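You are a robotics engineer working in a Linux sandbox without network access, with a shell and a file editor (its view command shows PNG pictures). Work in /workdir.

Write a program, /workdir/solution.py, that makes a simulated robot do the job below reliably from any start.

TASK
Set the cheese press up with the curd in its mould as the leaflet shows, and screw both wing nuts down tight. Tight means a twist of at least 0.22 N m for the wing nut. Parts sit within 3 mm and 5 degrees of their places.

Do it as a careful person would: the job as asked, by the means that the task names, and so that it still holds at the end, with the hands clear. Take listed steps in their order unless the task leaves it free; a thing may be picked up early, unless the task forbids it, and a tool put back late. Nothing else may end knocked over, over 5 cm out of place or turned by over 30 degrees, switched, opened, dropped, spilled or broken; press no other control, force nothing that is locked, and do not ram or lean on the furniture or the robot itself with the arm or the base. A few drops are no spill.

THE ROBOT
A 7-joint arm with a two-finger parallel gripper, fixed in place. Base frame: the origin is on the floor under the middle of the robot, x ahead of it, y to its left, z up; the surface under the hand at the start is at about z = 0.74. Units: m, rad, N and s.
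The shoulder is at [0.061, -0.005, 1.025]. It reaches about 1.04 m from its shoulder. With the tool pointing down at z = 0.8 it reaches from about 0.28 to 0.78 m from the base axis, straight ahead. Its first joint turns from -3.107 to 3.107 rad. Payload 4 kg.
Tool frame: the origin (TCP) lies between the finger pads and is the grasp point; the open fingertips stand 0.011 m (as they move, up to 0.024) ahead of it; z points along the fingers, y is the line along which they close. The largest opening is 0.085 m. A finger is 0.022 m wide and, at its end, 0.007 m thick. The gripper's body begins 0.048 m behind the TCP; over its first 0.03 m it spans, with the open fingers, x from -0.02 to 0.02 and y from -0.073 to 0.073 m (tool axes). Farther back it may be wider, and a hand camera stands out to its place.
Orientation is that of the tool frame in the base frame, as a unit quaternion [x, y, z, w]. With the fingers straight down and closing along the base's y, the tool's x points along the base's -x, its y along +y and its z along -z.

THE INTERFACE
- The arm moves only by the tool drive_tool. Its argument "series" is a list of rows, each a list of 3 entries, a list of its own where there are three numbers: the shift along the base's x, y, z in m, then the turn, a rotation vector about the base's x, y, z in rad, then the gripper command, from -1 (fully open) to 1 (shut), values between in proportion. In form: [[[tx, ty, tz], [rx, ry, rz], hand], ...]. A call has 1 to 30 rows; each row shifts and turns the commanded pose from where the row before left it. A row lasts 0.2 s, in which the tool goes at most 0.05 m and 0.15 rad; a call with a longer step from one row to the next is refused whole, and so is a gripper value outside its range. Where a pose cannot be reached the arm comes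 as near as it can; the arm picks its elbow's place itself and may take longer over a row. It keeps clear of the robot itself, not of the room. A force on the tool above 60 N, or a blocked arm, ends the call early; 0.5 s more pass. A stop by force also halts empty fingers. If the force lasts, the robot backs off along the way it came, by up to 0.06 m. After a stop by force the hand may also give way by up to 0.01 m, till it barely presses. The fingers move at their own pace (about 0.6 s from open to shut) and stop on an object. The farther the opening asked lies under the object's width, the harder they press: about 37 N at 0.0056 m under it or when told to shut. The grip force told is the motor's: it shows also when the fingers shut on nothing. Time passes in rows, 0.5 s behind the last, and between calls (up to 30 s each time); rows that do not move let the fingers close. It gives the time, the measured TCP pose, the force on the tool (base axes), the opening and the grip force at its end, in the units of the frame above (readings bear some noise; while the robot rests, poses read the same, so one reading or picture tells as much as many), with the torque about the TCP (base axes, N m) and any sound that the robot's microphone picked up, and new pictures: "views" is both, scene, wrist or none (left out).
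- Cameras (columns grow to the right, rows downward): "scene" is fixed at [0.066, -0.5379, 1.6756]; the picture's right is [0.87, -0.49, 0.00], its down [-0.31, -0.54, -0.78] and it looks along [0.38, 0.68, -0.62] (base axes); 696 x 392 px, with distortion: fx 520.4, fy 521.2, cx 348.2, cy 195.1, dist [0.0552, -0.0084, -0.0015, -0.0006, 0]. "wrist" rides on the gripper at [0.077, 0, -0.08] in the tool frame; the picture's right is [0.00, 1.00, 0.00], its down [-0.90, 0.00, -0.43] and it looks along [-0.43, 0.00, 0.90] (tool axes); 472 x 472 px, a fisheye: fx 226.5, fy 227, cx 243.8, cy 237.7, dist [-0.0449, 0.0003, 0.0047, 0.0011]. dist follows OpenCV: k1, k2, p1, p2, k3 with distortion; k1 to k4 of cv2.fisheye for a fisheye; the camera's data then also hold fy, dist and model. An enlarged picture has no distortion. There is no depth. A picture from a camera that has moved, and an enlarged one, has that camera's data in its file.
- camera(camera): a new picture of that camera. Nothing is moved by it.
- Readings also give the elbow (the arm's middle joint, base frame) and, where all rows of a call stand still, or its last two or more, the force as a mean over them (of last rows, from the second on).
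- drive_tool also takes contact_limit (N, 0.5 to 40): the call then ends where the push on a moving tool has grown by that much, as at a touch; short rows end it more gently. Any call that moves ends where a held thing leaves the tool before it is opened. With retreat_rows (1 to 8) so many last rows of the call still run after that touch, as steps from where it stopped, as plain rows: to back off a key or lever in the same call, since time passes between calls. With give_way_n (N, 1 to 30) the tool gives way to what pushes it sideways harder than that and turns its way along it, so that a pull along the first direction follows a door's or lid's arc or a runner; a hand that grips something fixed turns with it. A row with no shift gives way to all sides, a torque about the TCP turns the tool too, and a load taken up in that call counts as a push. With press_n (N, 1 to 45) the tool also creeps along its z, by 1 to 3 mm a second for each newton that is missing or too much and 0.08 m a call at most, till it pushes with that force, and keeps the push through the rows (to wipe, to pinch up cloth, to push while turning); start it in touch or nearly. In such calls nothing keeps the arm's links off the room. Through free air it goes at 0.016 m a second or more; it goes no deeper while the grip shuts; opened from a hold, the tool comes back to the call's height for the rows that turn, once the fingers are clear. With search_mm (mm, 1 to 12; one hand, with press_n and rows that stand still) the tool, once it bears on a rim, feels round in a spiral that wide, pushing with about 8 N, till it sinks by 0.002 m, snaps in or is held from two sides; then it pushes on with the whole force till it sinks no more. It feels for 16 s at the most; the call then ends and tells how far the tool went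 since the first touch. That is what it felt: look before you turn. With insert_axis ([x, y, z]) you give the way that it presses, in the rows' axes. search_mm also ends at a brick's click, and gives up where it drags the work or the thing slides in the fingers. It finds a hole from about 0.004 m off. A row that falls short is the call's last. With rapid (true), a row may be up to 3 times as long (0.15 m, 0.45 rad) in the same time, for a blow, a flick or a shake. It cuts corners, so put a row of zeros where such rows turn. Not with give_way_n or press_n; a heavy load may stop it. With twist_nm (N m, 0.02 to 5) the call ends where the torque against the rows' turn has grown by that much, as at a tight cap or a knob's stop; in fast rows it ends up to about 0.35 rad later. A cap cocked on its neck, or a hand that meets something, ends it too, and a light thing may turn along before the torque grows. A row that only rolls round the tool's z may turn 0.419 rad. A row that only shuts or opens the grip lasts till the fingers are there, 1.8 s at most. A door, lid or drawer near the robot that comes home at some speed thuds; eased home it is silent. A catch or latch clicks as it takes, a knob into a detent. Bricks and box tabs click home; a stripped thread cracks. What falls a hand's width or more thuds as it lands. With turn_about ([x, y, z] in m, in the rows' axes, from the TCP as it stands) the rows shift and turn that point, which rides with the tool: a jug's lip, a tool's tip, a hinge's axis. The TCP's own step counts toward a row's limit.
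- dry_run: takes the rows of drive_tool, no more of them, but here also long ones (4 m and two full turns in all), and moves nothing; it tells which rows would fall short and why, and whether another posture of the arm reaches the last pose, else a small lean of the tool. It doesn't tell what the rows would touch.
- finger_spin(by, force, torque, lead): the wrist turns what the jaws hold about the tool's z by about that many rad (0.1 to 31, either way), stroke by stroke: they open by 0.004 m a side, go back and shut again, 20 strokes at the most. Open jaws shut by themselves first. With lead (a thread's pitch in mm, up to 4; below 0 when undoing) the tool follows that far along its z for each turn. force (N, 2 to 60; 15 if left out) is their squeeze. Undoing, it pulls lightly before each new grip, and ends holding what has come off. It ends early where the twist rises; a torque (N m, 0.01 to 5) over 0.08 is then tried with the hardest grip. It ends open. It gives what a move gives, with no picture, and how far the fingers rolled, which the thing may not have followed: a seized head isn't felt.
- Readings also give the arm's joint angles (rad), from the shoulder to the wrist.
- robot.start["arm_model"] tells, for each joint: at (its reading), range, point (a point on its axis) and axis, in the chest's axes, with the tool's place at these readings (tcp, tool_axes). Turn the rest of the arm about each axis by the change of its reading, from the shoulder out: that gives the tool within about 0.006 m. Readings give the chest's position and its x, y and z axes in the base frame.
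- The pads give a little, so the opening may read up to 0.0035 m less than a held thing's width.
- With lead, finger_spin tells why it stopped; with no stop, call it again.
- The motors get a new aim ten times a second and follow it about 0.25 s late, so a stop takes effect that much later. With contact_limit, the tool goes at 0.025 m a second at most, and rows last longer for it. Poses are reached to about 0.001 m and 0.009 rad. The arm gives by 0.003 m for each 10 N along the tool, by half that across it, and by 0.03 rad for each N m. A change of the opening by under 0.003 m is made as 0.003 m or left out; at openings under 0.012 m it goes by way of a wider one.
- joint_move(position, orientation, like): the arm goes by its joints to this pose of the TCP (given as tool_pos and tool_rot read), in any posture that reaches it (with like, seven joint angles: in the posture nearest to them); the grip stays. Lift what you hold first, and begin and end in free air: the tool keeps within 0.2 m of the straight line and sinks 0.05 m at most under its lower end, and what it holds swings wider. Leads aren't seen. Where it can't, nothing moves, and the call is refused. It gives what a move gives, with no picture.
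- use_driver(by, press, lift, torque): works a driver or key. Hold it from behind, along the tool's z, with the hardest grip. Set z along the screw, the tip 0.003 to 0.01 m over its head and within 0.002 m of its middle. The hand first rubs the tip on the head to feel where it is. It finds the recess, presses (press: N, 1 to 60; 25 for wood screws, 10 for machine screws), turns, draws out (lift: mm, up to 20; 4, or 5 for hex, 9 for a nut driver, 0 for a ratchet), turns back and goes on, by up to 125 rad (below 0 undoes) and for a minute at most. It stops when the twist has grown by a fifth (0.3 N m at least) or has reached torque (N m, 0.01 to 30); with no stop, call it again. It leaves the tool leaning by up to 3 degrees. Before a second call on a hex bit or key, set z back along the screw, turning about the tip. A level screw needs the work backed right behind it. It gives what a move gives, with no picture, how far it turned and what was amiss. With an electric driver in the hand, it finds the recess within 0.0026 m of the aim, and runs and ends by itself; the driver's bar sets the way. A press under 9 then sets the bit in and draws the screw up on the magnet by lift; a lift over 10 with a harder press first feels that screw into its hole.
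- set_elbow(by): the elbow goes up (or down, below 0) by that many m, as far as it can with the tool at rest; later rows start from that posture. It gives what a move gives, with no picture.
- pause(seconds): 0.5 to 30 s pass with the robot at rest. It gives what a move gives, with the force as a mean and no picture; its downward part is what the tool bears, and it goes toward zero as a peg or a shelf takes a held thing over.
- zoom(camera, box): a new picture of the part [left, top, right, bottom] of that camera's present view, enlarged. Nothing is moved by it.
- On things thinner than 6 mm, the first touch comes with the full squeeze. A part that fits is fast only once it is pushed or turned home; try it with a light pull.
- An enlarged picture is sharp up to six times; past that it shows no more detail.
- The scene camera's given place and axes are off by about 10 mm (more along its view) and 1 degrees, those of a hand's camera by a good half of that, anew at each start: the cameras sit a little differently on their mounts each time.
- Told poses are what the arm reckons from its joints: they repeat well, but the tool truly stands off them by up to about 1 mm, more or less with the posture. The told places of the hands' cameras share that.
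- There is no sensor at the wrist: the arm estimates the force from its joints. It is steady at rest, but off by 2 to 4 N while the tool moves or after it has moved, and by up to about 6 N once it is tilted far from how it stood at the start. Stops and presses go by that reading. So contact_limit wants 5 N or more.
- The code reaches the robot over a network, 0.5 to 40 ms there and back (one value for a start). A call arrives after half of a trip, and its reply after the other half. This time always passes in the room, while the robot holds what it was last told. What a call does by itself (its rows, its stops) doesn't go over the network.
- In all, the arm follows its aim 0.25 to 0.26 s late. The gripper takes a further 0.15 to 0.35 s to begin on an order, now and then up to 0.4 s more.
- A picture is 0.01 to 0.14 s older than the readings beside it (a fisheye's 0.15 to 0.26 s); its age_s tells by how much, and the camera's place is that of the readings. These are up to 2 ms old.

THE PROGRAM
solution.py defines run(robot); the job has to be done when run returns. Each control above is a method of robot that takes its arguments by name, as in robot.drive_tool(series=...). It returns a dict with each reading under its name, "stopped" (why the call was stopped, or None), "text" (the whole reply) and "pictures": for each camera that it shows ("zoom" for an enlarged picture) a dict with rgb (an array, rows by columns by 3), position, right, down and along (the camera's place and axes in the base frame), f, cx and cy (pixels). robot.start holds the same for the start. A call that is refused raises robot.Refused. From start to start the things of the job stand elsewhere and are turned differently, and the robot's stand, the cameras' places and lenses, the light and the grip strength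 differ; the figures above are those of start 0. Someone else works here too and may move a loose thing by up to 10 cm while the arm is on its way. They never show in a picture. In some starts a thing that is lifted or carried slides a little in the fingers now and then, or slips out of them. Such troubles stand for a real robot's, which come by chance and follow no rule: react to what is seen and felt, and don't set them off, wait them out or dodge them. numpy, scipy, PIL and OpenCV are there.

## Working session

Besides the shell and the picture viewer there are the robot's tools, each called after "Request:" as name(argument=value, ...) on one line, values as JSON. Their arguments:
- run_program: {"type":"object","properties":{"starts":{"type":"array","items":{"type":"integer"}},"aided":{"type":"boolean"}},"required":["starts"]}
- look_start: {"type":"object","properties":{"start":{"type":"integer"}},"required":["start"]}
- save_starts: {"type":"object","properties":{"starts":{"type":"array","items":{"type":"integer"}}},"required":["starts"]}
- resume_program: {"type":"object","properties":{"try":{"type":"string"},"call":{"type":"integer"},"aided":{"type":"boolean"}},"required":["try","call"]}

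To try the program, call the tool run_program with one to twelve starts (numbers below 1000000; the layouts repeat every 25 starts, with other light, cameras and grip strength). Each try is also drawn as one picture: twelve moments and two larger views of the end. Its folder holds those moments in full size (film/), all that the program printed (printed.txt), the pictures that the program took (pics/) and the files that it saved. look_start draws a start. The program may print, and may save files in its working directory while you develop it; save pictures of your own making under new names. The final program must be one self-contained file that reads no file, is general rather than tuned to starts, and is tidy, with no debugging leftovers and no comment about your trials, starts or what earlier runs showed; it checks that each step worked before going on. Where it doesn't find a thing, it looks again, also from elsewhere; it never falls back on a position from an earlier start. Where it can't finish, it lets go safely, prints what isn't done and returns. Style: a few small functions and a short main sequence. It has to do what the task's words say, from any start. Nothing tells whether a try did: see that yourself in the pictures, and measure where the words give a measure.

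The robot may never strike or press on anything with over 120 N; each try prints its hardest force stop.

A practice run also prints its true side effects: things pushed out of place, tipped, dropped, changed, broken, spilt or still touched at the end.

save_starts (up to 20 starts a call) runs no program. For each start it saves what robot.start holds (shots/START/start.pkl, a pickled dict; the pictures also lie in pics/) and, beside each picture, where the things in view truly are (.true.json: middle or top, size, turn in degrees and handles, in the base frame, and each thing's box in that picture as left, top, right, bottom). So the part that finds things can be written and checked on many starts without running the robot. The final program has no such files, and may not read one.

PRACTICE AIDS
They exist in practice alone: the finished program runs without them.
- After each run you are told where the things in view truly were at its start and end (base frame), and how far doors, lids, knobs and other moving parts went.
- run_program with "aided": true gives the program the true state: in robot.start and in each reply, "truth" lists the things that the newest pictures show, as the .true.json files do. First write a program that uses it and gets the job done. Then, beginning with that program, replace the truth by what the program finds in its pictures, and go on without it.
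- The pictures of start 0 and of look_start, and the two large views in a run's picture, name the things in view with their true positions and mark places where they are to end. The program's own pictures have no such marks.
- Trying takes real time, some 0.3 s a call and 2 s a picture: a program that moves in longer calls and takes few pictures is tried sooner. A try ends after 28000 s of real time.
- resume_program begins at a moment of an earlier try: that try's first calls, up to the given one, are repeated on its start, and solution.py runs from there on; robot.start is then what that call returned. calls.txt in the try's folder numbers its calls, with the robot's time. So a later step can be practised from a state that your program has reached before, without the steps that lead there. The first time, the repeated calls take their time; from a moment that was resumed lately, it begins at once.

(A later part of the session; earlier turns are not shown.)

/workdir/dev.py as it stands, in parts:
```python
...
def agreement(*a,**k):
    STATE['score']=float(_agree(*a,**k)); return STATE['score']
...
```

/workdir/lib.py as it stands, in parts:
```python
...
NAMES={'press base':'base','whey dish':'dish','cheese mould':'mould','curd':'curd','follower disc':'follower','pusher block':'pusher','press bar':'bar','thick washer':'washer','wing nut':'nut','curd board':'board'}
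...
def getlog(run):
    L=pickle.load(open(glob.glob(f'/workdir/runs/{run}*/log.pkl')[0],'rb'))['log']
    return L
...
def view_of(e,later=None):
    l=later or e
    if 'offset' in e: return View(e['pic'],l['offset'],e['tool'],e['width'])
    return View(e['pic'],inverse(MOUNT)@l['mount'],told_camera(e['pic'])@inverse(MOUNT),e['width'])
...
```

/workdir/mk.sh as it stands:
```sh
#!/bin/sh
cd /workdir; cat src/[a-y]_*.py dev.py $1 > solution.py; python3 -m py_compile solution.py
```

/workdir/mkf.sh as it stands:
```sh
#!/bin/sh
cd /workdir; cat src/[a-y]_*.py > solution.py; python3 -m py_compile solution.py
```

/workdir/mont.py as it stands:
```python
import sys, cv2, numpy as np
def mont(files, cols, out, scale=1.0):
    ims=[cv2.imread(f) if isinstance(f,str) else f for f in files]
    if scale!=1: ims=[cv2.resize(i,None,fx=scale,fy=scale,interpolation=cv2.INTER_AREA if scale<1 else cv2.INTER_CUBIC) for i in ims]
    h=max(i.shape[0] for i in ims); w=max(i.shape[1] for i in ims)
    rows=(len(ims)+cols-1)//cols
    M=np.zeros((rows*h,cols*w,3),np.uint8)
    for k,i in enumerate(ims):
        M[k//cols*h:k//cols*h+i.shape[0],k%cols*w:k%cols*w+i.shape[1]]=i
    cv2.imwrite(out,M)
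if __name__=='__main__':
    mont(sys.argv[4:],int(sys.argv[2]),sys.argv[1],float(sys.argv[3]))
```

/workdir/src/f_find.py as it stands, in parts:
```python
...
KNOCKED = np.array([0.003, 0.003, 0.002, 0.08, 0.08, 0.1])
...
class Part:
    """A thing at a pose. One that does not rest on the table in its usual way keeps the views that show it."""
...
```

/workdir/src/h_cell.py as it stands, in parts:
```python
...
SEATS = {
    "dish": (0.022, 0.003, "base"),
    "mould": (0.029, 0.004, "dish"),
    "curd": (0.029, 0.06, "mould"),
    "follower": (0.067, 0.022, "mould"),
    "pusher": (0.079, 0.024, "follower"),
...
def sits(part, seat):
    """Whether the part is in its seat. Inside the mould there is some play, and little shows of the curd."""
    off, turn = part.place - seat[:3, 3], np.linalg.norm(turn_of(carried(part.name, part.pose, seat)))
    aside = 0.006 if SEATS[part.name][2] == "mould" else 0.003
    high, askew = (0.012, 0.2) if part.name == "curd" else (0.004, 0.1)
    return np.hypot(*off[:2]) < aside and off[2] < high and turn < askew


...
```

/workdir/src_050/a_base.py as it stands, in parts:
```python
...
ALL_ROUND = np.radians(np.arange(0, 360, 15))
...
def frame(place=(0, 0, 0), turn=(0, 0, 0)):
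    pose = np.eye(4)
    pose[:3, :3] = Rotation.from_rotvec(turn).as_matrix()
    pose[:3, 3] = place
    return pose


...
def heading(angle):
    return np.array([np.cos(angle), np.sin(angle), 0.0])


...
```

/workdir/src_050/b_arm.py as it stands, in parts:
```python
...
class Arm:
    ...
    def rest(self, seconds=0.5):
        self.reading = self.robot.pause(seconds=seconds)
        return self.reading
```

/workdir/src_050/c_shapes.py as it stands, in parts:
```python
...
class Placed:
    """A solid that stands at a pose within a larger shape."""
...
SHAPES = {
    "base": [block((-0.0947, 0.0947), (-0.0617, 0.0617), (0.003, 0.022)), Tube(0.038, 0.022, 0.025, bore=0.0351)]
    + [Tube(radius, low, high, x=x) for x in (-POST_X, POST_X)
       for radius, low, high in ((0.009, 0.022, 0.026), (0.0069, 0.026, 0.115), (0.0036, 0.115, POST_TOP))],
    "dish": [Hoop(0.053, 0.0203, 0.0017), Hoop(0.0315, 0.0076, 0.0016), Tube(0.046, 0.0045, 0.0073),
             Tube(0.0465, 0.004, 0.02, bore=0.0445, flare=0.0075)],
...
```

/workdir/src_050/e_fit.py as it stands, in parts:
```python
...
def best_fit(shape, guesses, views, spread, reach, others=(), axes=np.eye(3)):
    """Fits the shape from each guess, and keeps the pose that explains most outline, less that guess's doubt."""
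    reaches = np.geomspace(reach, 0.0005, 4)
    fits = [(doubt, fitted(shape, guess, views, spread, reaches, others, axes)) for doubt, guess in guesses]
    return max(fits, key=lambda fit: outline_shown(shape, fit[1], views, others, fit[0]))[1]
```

```bash
cd /workdir && cat > t47.py <<'E'
from lib import *
runs=sorted(glob.glob('runs/051*'))+sorted(glob.glob('runs/04[5-6]*'))
for r in runs[int(sys.argv[1])::2]:
    try: L=getlog(r[5:])
    except Exception: continue
    S=[k for k,e in enumerate(L) if e['stack'][-1].startswith('search') and (k+1==len(L) or not L[k+1]['stack'][-1].startswith('search'))]
    print(); print(r[5:],end=': ')
    for k in S[:9]:
        e=L[k]; J=dict(e['press'][2]); name='mould' if 'mould' in J else 'dish'
        if name not in J or 'bar' in J: continue
        V=[view_of(x) for x in L[k-6:k+1]]; P=L[min(k+1,len(L)-1)]['press'][0]; rest=Part('base',P); rest.shape=rest.shape+[Placed(s,W) for n,W in J.items() if n!=name for s in SHAPES[n]]
        pose=P@J[name]
        g=[(0,pose)]+[(0.03,frame(pose[:3,3]+0.003*Z,0.12*heading(t))@frame(-pose[:3,3])@pose) for t in ALL_ROUND[::4]]
        t0=time.time()
        pose=best_fit(SHAPES[name],g,V,KNOCKED,.004,[rest]); seat=P@frame((J['dish'][:3,3]*[.6,.6,0] if name=='mould' else 0*Z)+SEATS[name][0]*Z)
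        T=[t['tilt'] for x in L[k-6:k+1] for t in x['truth'] if NAMES.get(t['name'])==name][-1:]
        print(e['n'],name[0],'%.2f'%agreement(SHAPES[name],pose,V,[rest]),int(sits(Part(name,pose),seat)),'%.1f %.1f %.0f'%(np.hypot(*(pose-seat)[:2,3])*1e3,(pose-seat)[2,3]*1e3,np.degrees(np.arccos(pose[2,2]))),T,end=' | ',flush=True)
    print('%.0fs'%(time.time()-t0),end='')
E
export OMP_NUM_THREADS=1; (timeout 560 python3 t47.py 0 > /tmp/a0.txt 2>&1 &) ; timeout 560 python3 t47.py 1 > /tmp/a1.txt 2>&1; sleep 10; cat /tmp/a0.txt /tmp/a1.txt
```

```text
051_start125: 172 d 0.79 1 1.2 0.2 1 [0] | 217 d 0.81 1 1.3 -0.2 1 [0] | 261 d 0.82 1 1.2 0.3 1 [] | 399 m 0.68 1 0.7 0.2 1 [180] | 443 m 0.69 1 1.1 2.6 2 [173] | 523 m 0.74 1 1.1 1.9 2 [173] | 566 m 0.74 1 1.5 1.9 2 [173] | 607 m 0.78 1 2.4 3.3 3 [173] | 3s
051_start134: 158 d 0.83 1 0.8 -0.5 1 [0] | 207 d 0.80 1 0.7 -0.6 1 [0] | 232 d 0.82 1 0.8 0.2 2 [0] | 259 d 0.82 1 0.7 -0.7 1 [0] | 284 d 0.81 1 0.7 -0.5 1 [0] | 311 d 0.81 1 0.8 -0.1 1 [0] | 361 d 0.79 1 0.9 -0.4 0 [0] | 388 d 0.82 1 0.9 -0.4 1 [0] | 3s
045_start102: 177 m 0.78 1 1.0 -0.4 1 [0] | 233 m 0.79 1 0.9 -0.3 1 [0] | 290 m 0.80 1 1.0 -0.4 1 [0] | 476 m 0.82 1 0.6 0.2 0 [0] | 518 m 0.82 1 0.8 -0.6 1 [0] | 4s
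045_start110: 193 m 0.83 1 0.8 -0.4 1 [0] | 251 m 0.80 1 0.6 -0.5 0 [0] | 414 m 0.78 1 0.5 -0.6 0 [0] | 
051_start129: 174 d 0.82 1 1.3 -0.8 1 [0] | 215 d 0.82 1 1.6 -0.5 1 [0] | 346 m 0.86 1 1.1 -1.2 0 [0] | 426 m 0.90 1 0.9 -1.3 0 [0] | 4s
051_start136: 195 d 0.81 1 1.2 0.2 1 [0] | 238 d 0.81 1 1.4 -0.1 2 [0] | 368 m 0.88 1 1.2 -1.6 0 [180] | 417 m 0.83 1 3.0 -0.4 4 [180] | 458 m 0.85 1 2.1 -2.1 3 [180] | 498 m 0.88 1 1.0 -1.4 0 [180] | 574 m 0.79 1 0.8 -0.2 0 [180] | 4s
045_start108: 176 m 0.77 1 0.9 0.9 1 [0] | 337 m 0.83 1 0.7 -0.5 0 [0] | 378 m 0.81 1 0.8 -0.4 1 [0] | 3s
045_start112: 180 m 0.80 1 0.5 0.1 1 [0] | 238 m 0.80 1 0.5 -0.2 1 [0] | 404 m 0.81 1 0.5 0.2 1 [0] | 4s
046_start128: 276 m 0.86 1 1.5 -0.9 0 [0] | 321 m 0.84 1 1.5 -0.8 0 [0] | 363 m 0.87 1 1.4 -0.9 0 [0] | 405 m 0.88 1 1.7 -1.0 0 [0] | 3s
046_start132: 3s
```

```bash
cd /workdir && cp -r src src_055 && ./mk.sh && cat dev.py | head -70; cat L.sh
```

```text
# ================================================================ development wrapper
import pickle, traceback, time
np.set_printoptions(precision=1, suppress=True, linewidth=200)
NAMES={'press base':'base','whey dish':'dish','cheese mould':'mould','curd':'curd','follower disc':'follower','pusher block':'pusher','press bar':'bar','thick washer':'washer','wing nut':'nut','curd board':'board'}
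HEIGHT={'base':.152,'dish':.022,'mould':.06,'curd':.038,'follower':.036,'pusher':.036,'bar':.018,'washer':.008,'board':.008,'nut':.023}
LOG=[]; LINES=[]; STATE={'n':0,'joined':[],'truth':[],'stack':[]}
def say(*a): LINES.append('%3d '%STATE['n']+' '.join(('%.2f'%x if isinstance(x,float) else str(x)) for x in a))
class Spy:
    def __init__(s,r): s.r=r; s.start=r.start; s.Refused=r.Refused
    def __getattr__(s,name):
        def call(**k):
            out=getattr(s.r,name)(**k); STATE['n']+=1
            if out.get('truth') and name in('zoom','camera'): STATE['truth']=out['truth']
            if out.get('stopped') or 'out of reach' in out['text']: say('   STOP',name,out.get('stopped') or [l for l in out['text'].split('\n') if 'out of reach' in l][0][40:],out.get('wrist_force'),out.get('wrist_torque'))
            if k.get('search_mm'): say('   SEARCH',out['text'][:400].replace('\n',' | '))
            if name in('zoom','camera'):
                c=STATE['cell']
                LOG.append(dict(n=STATE['n'],pic=list(out['pictures'].values())[0],truth=out.get('truth'),stack=list(STATE['stack']),width=c.arm.reading['width'],offset=c.eye.offset,tool=c.arm.pose,q=c.arm.reading['joint angles'],
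                    press=c.press and (c.press.pose,len(c.press.shape),[j for j in STATE['joined'] if j[0] in c.seated]),loose=[(p.name,p.pose) for p in c.loose],held=c.held and (c.held.name,c.hold)))
            return out
        return call
def err(part,pose=None):
    pose=part.pose if pose is None else pose
    c=apply(pose,HEIGHT[part.name]/2*Z); T=[t for t in STATE['truth'] if NAMES.get(t['name'])==part.name]
    if not T: return ''
    t=min(T,key=lambda t:np.linalg.norm(t['centre']-c))
    return 'err %s tilt %.0f/%.0f'%((c-t['centre'])*1e3,np.degrees(np.arccos(min(1,pose[2,2]))),t['tilt'])
def watch(name,after=None):
    f=getattr(Cell,name)
    def g(self,*a,**k):
        STATE['cell']=self; STATE['stack'].append(name+''.join(' '+getattr(x,'name',x) for x in a[:1] if isinstance(x,(str,Part))))
        try: out=f(self,*a,**k)
        except Trouble as e:
            if not hasattr(e,'told'): e.told=1; say('!!',name,e,STATE.get('score',''),scores(),[(t['centre'],t['tilt']) for t in STATE['truth'] if NAMES.get(t['name'],'?') in str(e)])
            raise
        finally: STATE['stack'].pop()
        if after: after(self,out,*a)
        return out
    setattr(Cell,name,g)
def deg(T): return np.degrees(np.arccos(-T[2,2])),np.degrees(wrap(lean_and_yaw(T)[1]-bearing(T[:3,3])))
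_find=find
def find(*a,**k):
    out=_find(*a,**k); STATE.setdefault('scores',[]).append('%s %.2f'%(a[0],out[0])); return out
_fallen=find_fallen
def find_fallen(*a,**k):
    t=time.process_time(); out=_fallen(*a,**k); STATE.setdefault('scores',[]).append('fallen %.2f (%.0f s)'%(out[0],time.process_time()-t)); return out
_agree=agreement
def agreement(*a,**k):
    STATE['score']=float(_agree(*a,**k)); return STATE['score']
_inf=in_fingers
def in_fingers(*a,**k):
    out=_inf(*a,**k); STATE['hscore']=float(out[1]); return out
def scores(): return ' '.join(STATE.pop('scores',[]))
watch('survey',lambda c,o:say('survey',scores(),'room',len(c.room),'mount',c.eye.mount[:3,3]*1e3,c.eye.offset[:3,3]*1e3,turn_of(c.eye.offset)*1e3))
watch('plan_take',lambda c,o,p,*a:STATE['stack'][-1].startswith('take') and say('  plan',p.name,'price',float(o[0]),o[1] is not None and 'take %.0f/%.0f'%deg(o[1])+' w %.0f'%(o[2].width*1e3)))
watch('better_spot',lambda c,o,p,s:o is not None and say('  RELAY',o[:3,3]*100,'up %.1f'%o[2,2]))
watch('search',lambda c,o,*a:say('FOUND',o.name,'odd' if o.views else 'usual',scores(),o.place*1e3,err(o)))
watch('choose',lambda c,o,*a:say('choose',o.name,scores(),err(o))); watch('set_down',lambda c,o,*a:say('set down'))
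watch('sight',lambda c,o,p,*a:say('  sight',scores(),'moved %.1f'%(o*1e3),err(p)))
watch('take',lambda c,o,p,s:say('  took w %.1f g %.1f'%(c.arm.reading['width']*1e3,c.arm.reading['gripper_force']),np.array(c.arm.reading['joint angles'])))
_hold=Cell.check_hold
def check_hold(c,*a,**k):
    h=c.hold; _hold(c,*a,**k); say('  hold',STATE['hscore'],'slid',(c.hold-h)[:3,3]*1e3,np.degrees(turn_of(c.hold@inverse(h))),err(c.held))
Cell.check_hold=check_hold; watch('check_hold')
watch('line_up',lambda c,o,p,s:say('  line',STATE['score'],(o-c.arm.pose)[:3,3]*1e3,np.degrees(turn_of(o@inverse(c.arm.pose)))))
watch('put',lambda c,o,p,*a:say('  put %.0f/%.0f'%deg(c.arm.aim),np.array(c.arm.reading['joint angles'])))
watch('follow_press',lambda c,o:say('  follow',STATE['score'],scores(),err(c.press)))
watch('feel_for_table',lambda c,o,t:say('  felt %.1f'%((c.arm.pose-t)[2,3]*1e3)))
#!/bin/sh
# L.sh run-prefix : short digest of logs
for r in /workdir/runs/$1*; do echo "== $(basename $r) calls $(wc -l < $r/calls.txt)"; grep '!!\|STOP\|CHAOS\|DRAG\|RELAY\|FOUND\|ran down\|SEARCH\|follow \|Traceback\|Error\|regroup' $r/log.txt | grep -v 'changed by as much\|torque grew\|^ *[0-9] regroup\|it sank\|held thing left\|ran down True' | sed 's/drive_tool stopped in//; s/; the commanded pose[^[]*//; s/SEARCH.*/SEARCH/; s/ran down \(True\|False\).*/ran down \1/' | cut -c1-${W:-170}; done
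```

Request:
run_program(starts=[153,157,161])

```text
start 153: the program ran to its end; ended at 1319 s after 779 calls; force stops 0; side effects: none; picture: runs/052_start153/film.png
truly, at the start (base frame, m): press base middle [0.538, 0.273, 0.816], turned -95.0 degrees; whey dish middle [0.722, 0.544, 0.751], turned 171.0 degrees; cheese mould middle [0.527, 0.547, 0.77], turned 35.0 degrees; curd middle [0.408, 0.247, 0.759], turned -4.0 degrees; follower disc middle [0.602, 0.125, 0.758], turned -12.0 degrees; pusher block middle [0.498, 0.098, 0.758], turned -154.0 degrees; press bar middle [0.347, 0.247, 0.749], turned 92.0 degrees; thick washer middle [0.654, 0.195, 0.744], turned -173.0 degrees; thick washer middle [0.446, 0.024, 0.744], turned 180.0 degrees; wing nut middle [0.414, 0.16, 0.748], turned -100.0 degrees; wing nut middle [0.542, 0.03, 0.748], turned -133.0 degrees; tea towel middle [0.52, -0.157, 0.76], its own corners [[0.36, -0.169, 0.741], [0.51, -0.219, 0.741], [0.615, -0.072, 0.741], [0.563, -0.111, 0.768]], 20% lying open; blue mailer left inner wall middle [0.459, -0.353, 0.741], turned to -0.0 degrees (shut 90.0, open 0.0); fudge box middle [0.635, -0.345, 0.75], turned -2.0 degrees; blue mailer left wall top middle [0.459, -0.388, 0.741], turned to -0.0 degrees (shut 90.0, open 0.0); blue mailer left outer wall middle [0.459, -0.424, 0.741], turned to -0.0 degrees (shut 90.0, open 0.0)
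truly, at the end (base frame, m): press base middle [0.537, 0.273, 0.816], turned -95.0 degrees; whey dish middle [0.537, 0.274, 0.773], turned 107.0 degrees; cheese mould middle [0.537, 0.274, 0.799], turned 166.0 degrees; follower disc middle [0.537, 0.273, 0.825], turned -152.0 degrees; pusher block middle [0.538, 0.273, 0.837], turned -114.0 degrees; press bar middle [0.538, 0.272, 0.864], turned 85.0 degrees; thick washer middle [0.532, 0.201, 0.877], turned 91.0 degrees; thick washer middle [0.544, 0.344, 0.877], turned 131.0 degrees; wing nut middle [0.531, 0.201, 0.892], turned -176.0 degrees; wing nut middle [0.544, 0.344, 0.892], turned -172.0 degrees; cheese press leaflet middle [0.786, 0.24, 0.873], turned -90.0 degrees; curd board middle [0.383, 0.45, 0.744], turned 90.0 degrees
truly, parts that move: blue mailer left inner wall turns from 90 (shut) to 0 (open) degrees: -0 at the start, -0 to -0 on the way, -0 at the end; blue mailer left wall top turns from 90 (shut) to 0 (open) degrees: -0 at the start, -0 to -0 on the way, -0 at the end; blue mailer left outer wall turns from 90 (shut) to 0 (open) degrees: -0 at the start, -0 to -0 on the way, -0 at the end
The press is set up and both wing nuts are tight.
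cpu 107

start 157: the program ran to its end; ended at 1370 s after 816 calls; force stops 0; side effects: none; picture: runs/052_start157/film.png
truly, at the start (base frame, m): press base middle [0.585, 0.269, 0.816], turned -87.0 degrees; whey dish middle [0.595, 0.48, 0.751], turned -101.0 degrees; cheese mould middle [0.455, 0.545, 0.77], turned -12.0 degrees; curd middle [0.439, 0.459, 0.764], turned 48.0 degrees; follower disc middle [0.608, 0.076, 0.758], turned -169.0 degrees; pusher block middle [0.632, -0.007, 0.758], turned -140.0 degrees; press bar middle [0.398, 0.298, 0.749], turned -61.0 degrees; thick washer middle [0.433, 0.094, 0.744], turned -145.0 degrees; thick washer middle [0.454, 0.036, 0.744], turned -26.0 degrees; wing nut middle [0.495, 0.121, 0.748], turned -165.0 degrees; wing nut middle [0.535, 0.044, 0.748], turned -70.0 degrees; curd board middle [0.383, 0.45, 0.744], turned 90.0 degrees
truly, at the end (base frame, m): press base middle [0.585, 0.269, 0.816], turned -87.0 degrees; whey dish middle [0.585, 0.268, 0.773], turned -157.0 degrees; cheese mould middle [0.586, 0.269, 0.799], turned -157.0 degrees; follower disc middle [0.586, 0.268, 0.825], turned -62.0 degrees; pusher block middle [0.587, 0.269, 0.837], turned 87.0 degrees; press bar middle [0.584, 0.268, 0.864], turned -87.0 degrees; thick washer middle [0.588, 0.196, 0.877], turned -144.0 degrees; thick washer middle [0.581, 0.34, 0.877], turned 157.0 degrees; wing nut middle [0.588, 0.197, 0.892], turned 174.0 degrees; wing nut middle [0.581, 0.341, 0.892], turned -167.0 degrees; cheese press leaflet middle [0.789, 0.268, 0.873], turned -89.0 degrees; curd board middle [0.383, 0.45, 0.744], turned 90.0 degrees
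truly, parts that move: blue mailer left inner wall turns from 90 (shut) to 0 (open) degrees: -0 at the start, -0 to -0 on the way, -0 at the end; blue mailer left lid wing turns from 90 (shut) to 0 (open) degrees: 0 at the start, 0 to 0 on the way, 0 at the end
The press is set up and both wing nuts are tight.
cpu 115

start 161: the program ran to its end; ended at 1353 s after 793 calls; force stops 0; side effects: none; picture: runs/052_start161/film.png
truly, at the start (base frame, m): press base middle [0.576, 0.364, 0.816], turned -18.0 degrees; whey dish middle [0.61, 0.615, 0.751], turned -41.0 degrees; cheese mould middle [0.457, 0.581, 0.77], turned -88.0 degrees; curd middle [0.396, 0.44, 0.765], turned 41.0 degrees; follower disc middle [0.604, 0.106, 0.758], turned 95.0 degrees; pusher block middle [0.537, 0.137, 0.758], turned 98.0 degrees; press bar middle [0.392, 0.273, 0.749], turned -98.0 degrees; thick washer middle [0.522, 0.5, 0.744], turned -40.0 degrees; thick washer middle [0.469, 0.188, 0.744], turned 156.0 degrees; wing nut middle [0.667, 0.183, 0.748], turned -87.0 degrees; wing nut middle [0.381, 0.121, 0.748], turned -124.0 degrees; tea towel middle [0.519, -0.057, 0.76], its own corners [[0.36, -0.069, 0.741], [0.51, -0.119, 0.741], [0.615, 0.028, 0.741], [0.563, -0.011, 0.768]], 20% lying open; cheese press leaflet middle [0.797, 0.38, 0.873], turned -90.0 degrees; curd board middle [0.367, 0.484, 0.744], turned 89.0 degrees
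truly, at the end (base frame, m): press base middle [0.576, 0.366, 0.816], turned -20.0 degrees; whey dish middle [0.575, 0.366, 0.773], turned -17.0 degrees; cheese mould middle [0.574, 0.367, 0.799], turned -108.0 degrees; curd middle [0.572, 0.367, 0.788], turned 155.0 degrees; follower disc middle [0.575, 0.367, 0.825], turned -118.0 degrees; pusher block middle [0.575, 0.368, 0.837], turned 63.0 degrees; press bar middle [0.575, 0.366, 0.864], turned -20.0 degrees; thick washer middle [0.643, 0.341, 0.877], turned -106.0 degrees; thick washer middle [0.509, 0.39, 0.877], turned 54.0 degrees; wing nut middle [0.644, 0.341, 0.892], turned 168.0 degrees; wing nut middle [0.508, 0.39, 0.892], turned -173.0 degrees; curd board middle [0.366, 0.484, 0.744], turned 89.0 degrees; cheese press leaflet middle [0.797, 0.38, 0.873], turned -90.0 degrees
truly, parts that move: blue mailer left back ear turns from 90 (shut) to 0 (open) degrees: 0 at the start, 0 to 0 on the way, 0 at the end
The press is set up and both wing nuts are tight.
cpu 99
```

```bash
cd /workdir && ./L.sh 052; ./mkf.sh; md5sum solution.py; grep -n "truth\|open(\|pickle\|import " solution.py
```

```text
== 052_start153 calls 779
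== 052_start157 calls 816
341    SEARCH
569   RELAY [39.8 29.8 74.9] up 0.0
== 052_start161 calls 793
332   RELAY [39.3 27.3 74.9] up 0.0
7c2ce1c3abfa5cb0ad7651754393906c  solution.py
10:from collections import namedtuple
11:from copy import copy
13:import cv2
14:import numpy as np
15:from scipy import fft, ndimage
16:from scipy.spatial import ConvexHull
17:from scipy.spatial.distance import cdist
18:from scipy.spatial.transform import Rotation
714:def in_the_open(place, views, room):
730:        if near and in_the_open(pose[:3, 3], near, room):
845:        return seen and unsupported(part, pose, others) < 0.025 and in_the_open(pose[:3, 3], [view], room)
1370:            places = [place for place in table if in_the_open(place, views, self.room)]
```

Request:
run_program(starts=[13,14,15,16,17,18])

```text
start 13: the program ran to its end; ended at 1327 s after 794 calls; force stops 0; side effects: none; picture: runs/053_start13/film.png
truly, at the start (base frame, m): press base middle [0.55, 0.31, 0.816], turned -90.0 degrees; whey dish middle [0.61, 0.5, 0.751], turned -90.0 degrees; cheese mould middle [0.511, 0.449, 0.77], turned 1.0 degrees; curd middle [0.487, 0.558, 0.759], turned -114.0 degrees; follower disc middle [0.524, 0.155, 0.758], turned 73.0 degrees; pusher block middle [0.432, 0.212, 0.758], turned 104.0 degrees; press bar middle [0.346, 0.267, 0.749], turned -98.0 degrees; thick washer middle [0.419, 0.349, 0.744], turned -32.0 degrees; thick washer middle [0.473, 0.056, 0.744], turned -101.0 degrees; wing nut middle [0.447, 0.286, 0.748], turned 114.0 degrees; wing nut middle [0.396, 0.134, 0.748], turned -3.0 degrees; tea towel middle [0.52, -0.107, 0.76], its own corners [[0.36, -0.119, 0.741], [0.51, -0.169, 0.741], [0.615, -0.022, 0.741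], [0.563, -0.061, 0.768]], 20% lying open
truly, at the end (base frame, m): press base middle [0.55, 0.31, 0.816], turned -90.0 degrees; whey dish middle [0.551, 0.309, 0.773], turned -120.0 degrees; cheese mould middle [0.551, 0.309, 0.799], turned 61.0 degrees; follower disc middle [0.55, 0.309, 0.825], turned 73.0 degrees; pusher block middle [0.55, 0.309, 0.837], turned -16.0 degrees; press bar middle [0.55, 0.309, 0.864], turned 89.0 degrees; thick washer middle [0.549, 0.238, 0.877], turned -33.0 degrees; thick washer middle [0.551, 0.381, 0.877], turned -102.0 degrees; wing nut middle [0.551, 0.382, 0.892], turned -174.0 degrees; wing nut middle [0.55, 0.238, 0.892], turned -175.0 degrees; cheese press leaflet middle [0.791, 0.313, 0.873], turned -91.0 degrees; curd board middle [0.383, 0.5, 0.744], turned 90.0 degrees
truly, parts that move: blue mailer left outer wall turns from 90 (shut) to 0 (open) degrees: -0 at the start, -0 to -0 on the way, -0 at the end; blue mailer left back ear turns from 90 (shut) to 0 (open) degrees: 0 at the start, 0 to 0 on the way, 0 at the end
The press is set up and both wing nuts are tight.

start 14: the program ran to its end; ended at 1306 s after 772 calls; force stops 0; side effects: none; picture: runs/053_start14/film.png
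truly, at the start (base frame, m): press base middle [0.36, -0.572, 0.816], turned 177.0 degrees; whey dish middle [0.579, -0.601, 0.751], turned -72.0 degrees; cheese mould middle [0.599, -0.48, 0.77], turned -91.0 degrees; curd middle [0.468, -0.418, 0.767], turned -164.0 degrees; follower disc middle [0.105, -0.408, 0.758], turned 1.0 degrees; pusher block middle [0.115, -0.476, 0.758], turned 96.0 degrees; press bar middle [0.266, -0.419, 0.749], turned -145.0 degrees; thick washer middle [0.145, -0.751, 0.744], turned 154.0 degrees; thick washer middle [0.097, -0.551, 0.744], turned 163.0 degrees; wing nut middle [0.194, -0.561, 0.748], turned 178.0 degrees; wing nut middle [0.165, -0.621, 0.748], turned -6.0 degrees; curd board middle [0.489, -0.427, 0.744], turned -22.0 degrees
truly, at the end (base frame, m): press base middle [0.36, -0.572, 0.816], turned 177.0 degrees; whey dish middle [0.361, -0.571, 0.773], turned -150.0 degrees; cheese mould middle [0.36, -0.571, 0.799], turned 114.0 degrees; follower disc middle [0.36, -0.572, 0.825], turned 178.0 degrees; pusher block middle [0.36, -0.572, 0.837], turned 139.0 degrees; press bar middle [0.36, -0.572, 0.864], turned 177.0 degrees; thick washer middle [0.288, -0.568, 0.877], turned -134.0 degrees; thick washer middle [0.431, -0.576, 0.877], turned 160.0 degrees; wing nut middle [0.432, -0.576, 0.892], turned 58.0 degrees; wing nut middle [0.288, -0.568, 0.892], turned 74.0 degrees; cheese press leaflet middle [0.441, -0.808, 0.873], turned -174.0 degrees; curd board middle [0.489, -0.427, 0.744], turned -22.0 degrees
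truly, parts that move: blue mailer left inner wall turns from 90 (shut) to 0 (open) degrees: -0 at the start, -0 to -0 on the way, -0 at the end
The press is set up and both wing nuts are tight.

start 15: the program ran to its end; ended at 1503 s after 858 calls; force stops 0; side effects: none; picture: runs/053_start15/film.png
truly, at the start (base frame, m): press base middle [0.489, 0.475, 0.816], turned 155.0 degrees; whey dish middle [0.567, 0.646, 0.751], turned -93.0 degrees; cheese mould middle [0.44, 0.62, 0.77], turned -87.0 degrees; curd middle [0.459, 0.751, 0.759], turned -75.0 degrees; follower disc middle [0.306, 0.288, 0.758], turned -112.0 degrees; pusher block middle [0.58, 0.273, 0.758], turned 135.0 degrees; press bar middle [0.335, 0.45, 0.749], turned -88.0 degrees; thick washer middle [0.419, 0.347, 0.744], turned 88.0 degrees; thick washer middle [0.412, 0.205, 0.744], turned 101.0 degrees; wing nut middle [0.28, 0.172, 0.748], turned -146.0 degrees; wing nut middle [0.267, 0.418, 0.748], turned -168.0 degrees; curd board middle [0.333, 0.65, 0.744], turned 90.0 degrees
truly, at the end (base frame, m): press base middle [0.489, 0.474, 0.816], turned 155.0 degrees; whey dish middle [0.488, 0.475, 0.773], turned -89.0 degrees; cheese mould middle [0.489, 0.475, 0.799], turned -140.0 degrees; curd middle [0.488, 0.476, 0.788], turned -106.0 degrees; follower disc middle [0.489, 0.475, 0.825], turned -92.0 degrees; pusher block middle [0.488, 0.475, 0.837], turned -40.0 degrees; press bar middle [0.489, 0.475, 0.864], turned 155.0 degrees; thick washer middle [0.554, 0.444, 0.877], turned 66.0 degrees; thick washer middle [0.423, 0.505, 0.877], turned -28.0 degrees; wing nut middle [0.424, 0.505, 0.892], turned 45.0 degrees; wing nut middle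 [0.554, 0.444, 0.892], turned 3.0 degrees; curd board middle [0.333, 0.65, 0.744], turned 90.0 degrees; cheese press leaflet middle [0.741, 0.495, 0.873], turned -89.0 degrees
truly, parts that move: blue mailer left inner wall turns from 90 (shut) to 0 (open) degrees: -0 at the start, -0 to -0 on the way, -0 at the end; blue mailer left wall top turns from 90 (shut) to 0 (open) degrees: -0 at the start, -0 to -0 on the way, -0 at the end; blue mailer left outer wall turns from 90 (shut) to 0 (open) degrees: -0 at the start, -0 to -0 on the way, -0 at the end; blue mailer left front ear turns from 90 (shut) to 0 (open) degrees: -0 at the start, -0 to -0 on the way, -0 at the end
the nut has left the fingers; trying again
The press is set up and both wing nuts are tight.

start 16: the program ran to its end; ended at 1371 s after 800 calls; force stops 0; side effects: none; picture: runs/053_start16/film.png
truly, at the start (base frame, m): press base middle [0.55, 0.26, 0.816], turned -90.0 degrees; whey dish middle [0.599, 0.543, 0.751], turned -2.0 degrees; cheese mould middle [0.489, 0.49, 0.77], turned -118.0 degrees; curd middle [0.379, 0.489, 0.767], turned 126.0 degrees; follower disc middle [0.657, 0.176, 0.758], turned -99.0 degrees; pusher block middle [0.354, 0.203, 0.758], turned -17.0 degrees; press bar middle [0.414, 0.296, 0.749], turned -92.0 degrees; thick washer middle [0.55, 0.038, 0.744], turned -112.0 degrees; thick washer middle [0.508, 0.091, 0.744], turned 53.0 degrees; wing nut middle [0.352, 0.09, 0.748], turned 168.0 degrees; wing nut middle [0.587, 0.093, 0.748], turned 5.0 degrees; tea towel middle [0.52, -0.157, 0.76], its own corners [[0.36, -0.169, 0.741], [0.51, -0.219, 0.741], [0.615, -0.072, 0.741], [0.563, -0.111, 0.768]], 20% lying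 open; fudge box middle [0.635, -0.345, 0.75], turned -2.0 degrees; blue mailer left inner wall middle [0.459, -0.353, 0.741], turned to -0.0 degrees (shut 90.0, open 0.0); blue mailer left wall top middle [0.459, -0.388, 0.741], turned to -0.0 degrees (shut 90.0, open 0.0); blue mailer left outer wall middle [0.459, -0.424, 0.741], turned to -0.0 degrees (shut 90.0, open 0.0)
truly, at the end (base frame, m): press base middle [0.549, 0.26, 0.816], turned -91.0 degrees; whey dish middle [0.55, 0.261, 0.773], turned 73.0 degrees; cheese mould middle [0.549, 0.261, 0.799], turned 29.0 degrees; follower disc middle [0.549, 0.261, 0.825], turned 36.0 degrees; pusher block middle [0.55, 0.261, 0.837], turned 87.0 degrees; press bar middle [0.549, 0.261, 0.864], turned 89.0 degrees; thick washer middle [0.549, 0.332, 0.877], turned -125.0 degrees; thick washer middle [0.548, 0.189, 0.877], turned 52.0 degrees; wing nut middle [0.55, 0.332, 0.892], turned 175.0 degrees; wing nut middle [0.548, 0.188, 0.892], turned 162.0 degrees; cheese press leaflet middle [0.797, 0.28, 0.873], turned -90.0 degrees; curd board middle [0.38, 0.453, 0.744], turned 84.0 degrees
truly, parts that move: blue mailer left inner wall turns from 90 (shut) to 0 (open) degrees: -0 at the start, -0 to -0 on the way, -0 at the end; blue mailer left wall top turns from 90 (shut) to 0 (open) degrees: -0 at the start, -0 to -0 on the way, -0 at the end; blue mailer left outer wall turns from 90 (shut) to 0 (open) degrees: -0 at the start, -0 to -0 on the way, -0 at the end
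The press is set up and both wing nuts are tight.

start 17: the program ran to its end; ended at 1365 s after 806 calls; force stops 0; side effects: none; picture: runs/053_start17/film.png
truly, at the start (base frame, m): press base middle [0.55, 0.36, 0.816], turned -90.0 degrees; whey dish middle [0.62, 0.586, 0.751], turned -85.0 degrees; cheese mould middle [0.503, 0.602, 0.77], turned -122.0 degrees; curd middle [0.344, 0.606, 0.759], turned 134.0 degrees; follower disc middle [0.472, 0.188, 0.758], turned -98.0 degrees; pusher block middle [0.341, 0.161, 0.758], turned 73.0 degrees; press bar middle [0.424, 0.372, 0.749], turned -77.0 degrees; thick washer middle [0.639, 0.194, 0.744], turned 18.0 degrees; thick washer middle [0.552, 0.14, 0.744], turned 120.0 degrees; wing nut middle [0.482, 0.513, 0.748], turned -75.0 degrees; wing nut middle [0.555, 0.202, 0.748], turned -108.0 degrees; curd board middle [0.383, 0.55, 0.744], turned 90.0 degrees
truly, at the end (base frame, m): press base middle [0.549, 0.361, 0.816], turned -91.0 degrees; whey dish middle [0.549, 0.362, 0.773], turned -146.0 degrees; cheese mould middle [0.549, 0.361, 0.799], turned -57.0 degrees; follower disc middle [0.549, 0.362, 0.825], turned -98.0 degrees; pusher block middle [0.549, 0.362, 0.837], turned -166.0 degrees; press bar middle [0.548, 0.361, 0.864], turned -90.0 degrees; thick washer middle [0.548, 0.289, 0.877], turned 18.0 degrees; thick washer middle [0.549, 0.432, 0.877], turned 117.0 degrees; wing nut middle [0.55, 0.433, 0.892], turned -171.0 degrees; wing nut middle [0.548, 0.289, 0.892], turned -171.0 degrees; cheese press leaflet middle [0.804, 0.405, 0.873], turned -90.0 degrees; curd board middle [0.383, 0.55, 0.744], turned 90.0 degrees
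the arm stopped: stopped in row 1: the force on the tool changed by as much as was asked; the commanded pose now lies on the row's line, as far along as the tool got; trying again
The press is set up and both wing nuts are tight.

start 18: the program ran to its end; ended at 1494 s after 855 calls; force stops 0; side effects: none; picture: runs/053_start18/film.png
truly, at the start (base frame, m): press base middle [0.607, 0.291, 0.816], turned -169.0 degrees; whey dish middle [0.647, 0.56, 0.751], turned 6.0 degrees; cheese mould middle [0.413, 0.598, 0.77], turned 18.0 degrees; curd middle [0.529, 0.586, 0.759], turned -126.0 degrees; follower disc middle [0.755, 0.08, 0.758], turned -4.0 degrees; pusher block middle [0.658, 0.096, 0.758], turned -176.0 degrees; press bar middle [0.428, 0.335, 0.749], turned -85.0 degrees; thick washer middle [0.596, 0.103, 0.744], turned -4.0 degrees; thick washer middle [0.417, 0.165, 0.744], turned -112.0 degrees; wing nut middle [0.64, 0.153, 0.748], turned -3.0 degrees; wing nut middle [0.537, 0.149, 0.748], turned -86.0 degrees; tea towel middle [0.57, -0.107, 0.76], its own corners [[0.41, -0.119, 0.741], [0.56, -0.169, 0.741], [0.665, -0.022, 0.741], [0.613, -0.061, 0.768]], 20% lying open
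truly, at the end (base frame, m): press base middle [0.608, 0.291, 0.816], turned -169.0 degrees; whey dish middle [0.608, 0.292, 0.773], turned 3.0 degrees; cheese mould middle [0.609, 0.292, 0.799], turned -122.0 degrees; follower disc middle [0.609, 0.293, 0.825], turned 125.0 degrees; pusher block middle [0.609, 0.294, 0.837], turned -118.0 degrees; press bar middle [0.608, 0.291, 0.864], turned -169.0 degrees; thick washer middle [0.678, 0.305, 0.877], turned 8.0 degrees; thick washer middle [0.537, 0.278, 0.877], turned 156.0 degrees; wing nut middle [0.678, 0.305, 0.892], turned 168.0 degrees; wing nut middle [0.537, 0.277, 0.892], turned -174.0 degrees; cheese press leaflet middle [0.845, 0.34, 0.873], turned -88.0 degrees; curd board middle [0.433, 0.5, 0.744], turned 90.0 degrees
truly, parts that move: blue mailer left inner wall turns from 90 (shut) to 0 (open) degrees: -0 at the start, -0 to -0 on the way, -0 at the end
the nut does not sit right; trying again
The press is set up and both wing nuts are tight.
```

View /workdir/runs/053_start18/film.png

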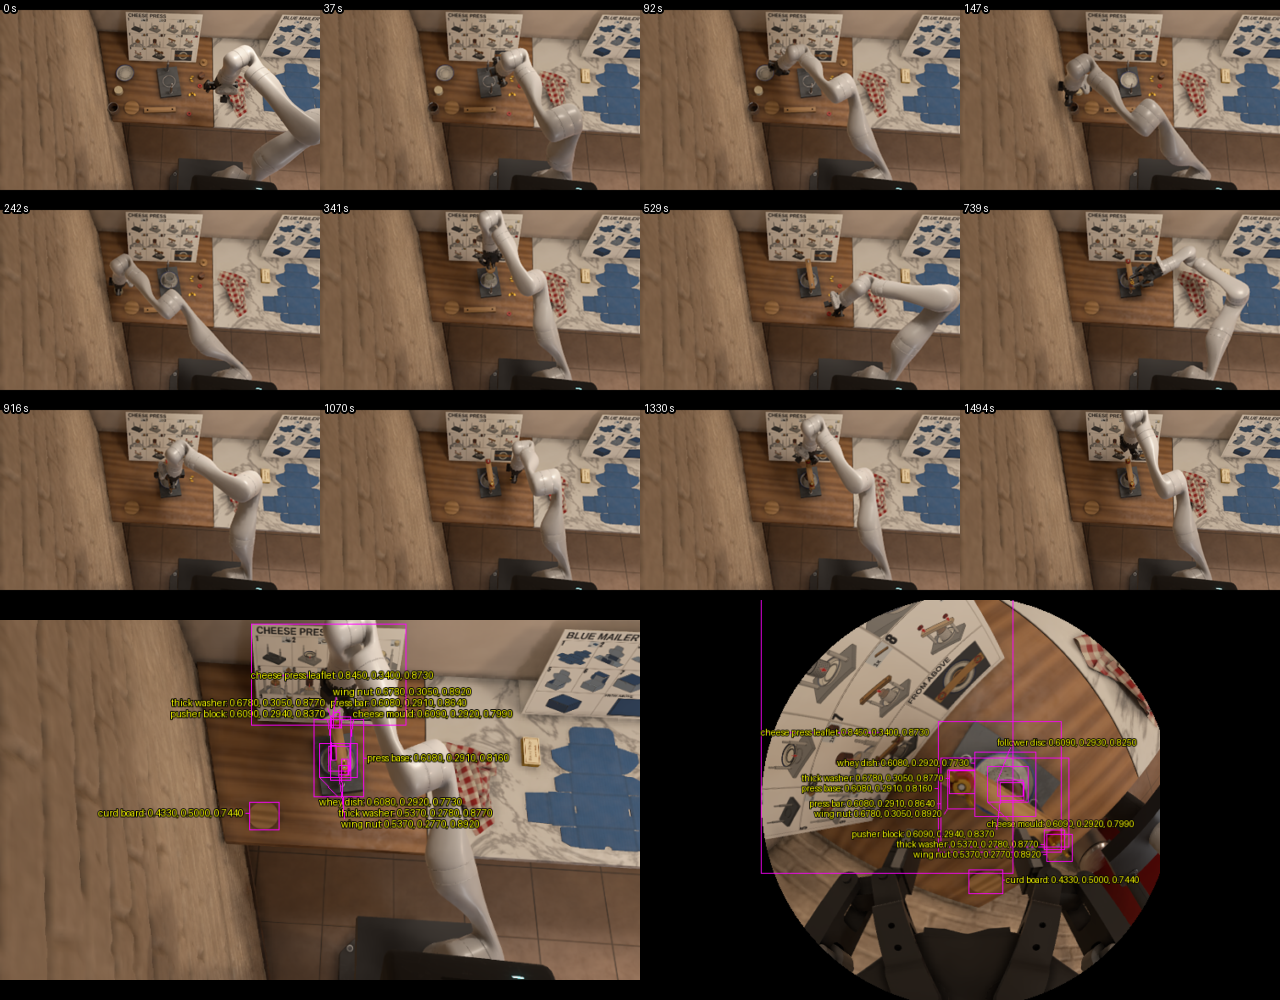

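```bash
cd /workdir && ls runs/053_start18 runs/053_start18/film; head -c 600 runs/053_start18/calls.txt; echo; tail -5 runs/053_start18/calls.txt | cut -c1-300; cat runs/053_start17/printed.txt
```

```text
runs/053_start18:
calls.txt
film
film.png
pics
printed.txt
solution.py

runs/053_start18/film:
00_0s.png
01_37s.png
02_92s.png
03_147s.png
04_242s.png
05_341s.png
06_529s.png
07_739s.png
08_916s.png
09_1070s.png
10_1330s.png
11_1494s.png
1 3.8 s joint_move
2 8.6 s drive_tool
3 9.6 s pause
4 9.6 s zoom
5 12.7 s drive_tool
6 13.7 s pause
7 13.7 s zoom
8 16.1 s drive_tool
9 17.1 s pause
10 17.1 s zoom
11 18.2 s pause
12 18.2 s camera
13 19.1 s drive_tool
14 20.2 s pause
15 20.2 s camera
16 23.8 s drive_tool
17 24.9 s pause
18 24.9 s zoom
19 25.9 s pause
20 25.9 s camera
21 26.7 s drive_tool
22 27.7 s pause
23 27.8 s camera
24 30.7 s drive_tool
25 31.7 s pause
26 31.8 s zoom
27 37.3 s drive_tool
28 38.3 s pause
29 38.4 s zoom
30 42.4 s drive_tool
31 43.4 s pause
32 43.4 s zoom
33 47.0 s drive_tool
34 48.1 s pause
35 48.1 s zoom
36
851 1492.0 s pause
852 1492.0 s zoom
853 1493.0 s drive_tool
854 1494.0 s pause
855 1494.1 s zoom
the arm stopped: stopped in row 1: the force on the tool changed by as much as was asked; the commanded pose now lies on the row's line, as far along as the tool got; trying again
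The press is set up and both wing nuts are tight.
```

```bash
cd /workdir && cat mont.py; for r in 18 15 17; do echo $r; ls runs/053_start$r/pics | grep png | tr '\n' ' ' | sed 's/_zoom.png//g; s/_wrist.png/w/g'; echo; done
```

```text
import sys, cv2, numpy as np
def mont(files, cols, out, scale=1.0):
    ims=[cv2.imread(f) if isinstance(f,str) else f for f in files]
    if scale!=1: ims=[cv2.resize(i,None,fx=scale,fy=scale,interpolation=cv2.INTER_AREA if scale<1 else cv2.INTER_CUBIC) for i in ims]
    h=max(i.shape[0] for i in ims); w=max(i.shape[1] for i in ims)
    rows=(len(ims)+cols-1)//cols
    M=np.zeros((rows*h,cols*w,3),np.uint8)
    for k,i in enumerate(ims):
        M[k//cols*h:k//cols*h+i.shape[0],k%cols*w:k%cols*w+i.shape[1]]=i
    cv2.imwrite(out,M)
if __name__=='__main__':
    mont(sys.argv[4:],int(sys.argv[2]),sys.argv[1],float(sys.argv[3]))
18
000_scene.png 000w 005 009 012 014w 018w 022 024w 027w 031 035 039 043 046 050 053 057 064 071 077 083 088 095 098 103 110 115 123 128 134 138 144 150 172 179 183 190 193 198 205 210 216 220 226 230 234 240 245 251 255 261 265 269 274 280 285 287 291 293 300 302 309 311 319 322 326 332 339 346 350 356 359 363 369 376 381 385 392 399 402 406 412 419 430 435 442 447 452 458 461 651 654 658 663 671 677 681 687 695 698 702 705 708 711 714 717 720 913 916 
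15
000_scene.png 000w 005 008 012 014w 017w 021 023w 026w 030 034 038 042 045 049 052 056 063 070 076 082 087 094 097 102 108 114 120 125 132 135 140 146 168 174 178 185 188 193 198 204 209 214 220 223 229 235 240 247 251 258 261 265 271 276 283 285 289 291 297 300 305 310 318 323 327 333 336 341 346 354 360 364 371 374 378 384 391 394 403 406 410 413 416 419 422 427 432 437 446 449 452 455 458 461 464 469 474 481 488 492 498 501 686 689 695 700 707 713 717 724 727 915 918 
17
000_scene.png 000w 005 009 012 014w 018w 022 024w 027w 031 035 039 043 046 050 053 057 063 069 075 081 086 093 096 101 107 113 119 124 130 134 140 146 168 177 181 188 191 195 201 206 212 216 223 226 231 237 242 248 252 259 262 266 272 277 282 284 289 291 297 300 306 311 319 323 327 333 336 341 346 353 359 363 369 372 377 382 389 402 408 415 422 426 432 435 622 625 631 636 643 649 653 662 666 672 675 861 864 
```

```bash
cd /workdir && cat > m2.py <<'E'
import sys,cv2,glob
from mont import mont
r=sys.argv[1]; ims=[]
for n in sys.argv[2:]:
    im=cv2.imread(glob.glob(f'runs/{r}/pics/{int(n):03d}_*.png')[0]); s=260/max(im.shape[:2]); im=cv2.resize(im,None,fx=s,fy=s,interpolation=cv2.INTER_AREA)
    cv2.putText(im,n,(4,16),0,.55,(0,255,255),2); ims.append(im)
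mont(ims,5,'/tmp/m.png')
E
python3 m2.py 053_start18 671 677 681 687 695 698 702 705 708 711 714 717 720 913 916; cp /tmp/m.png /tmp/m18.png;  python3 m2.py 053_start15 378 384 391 394 403 406 410 413 416 419 422 427 432 437 446 449 452 455 458 461;cp /tmp/m.png /tmp/m15.png
```

```text
(no output)
```

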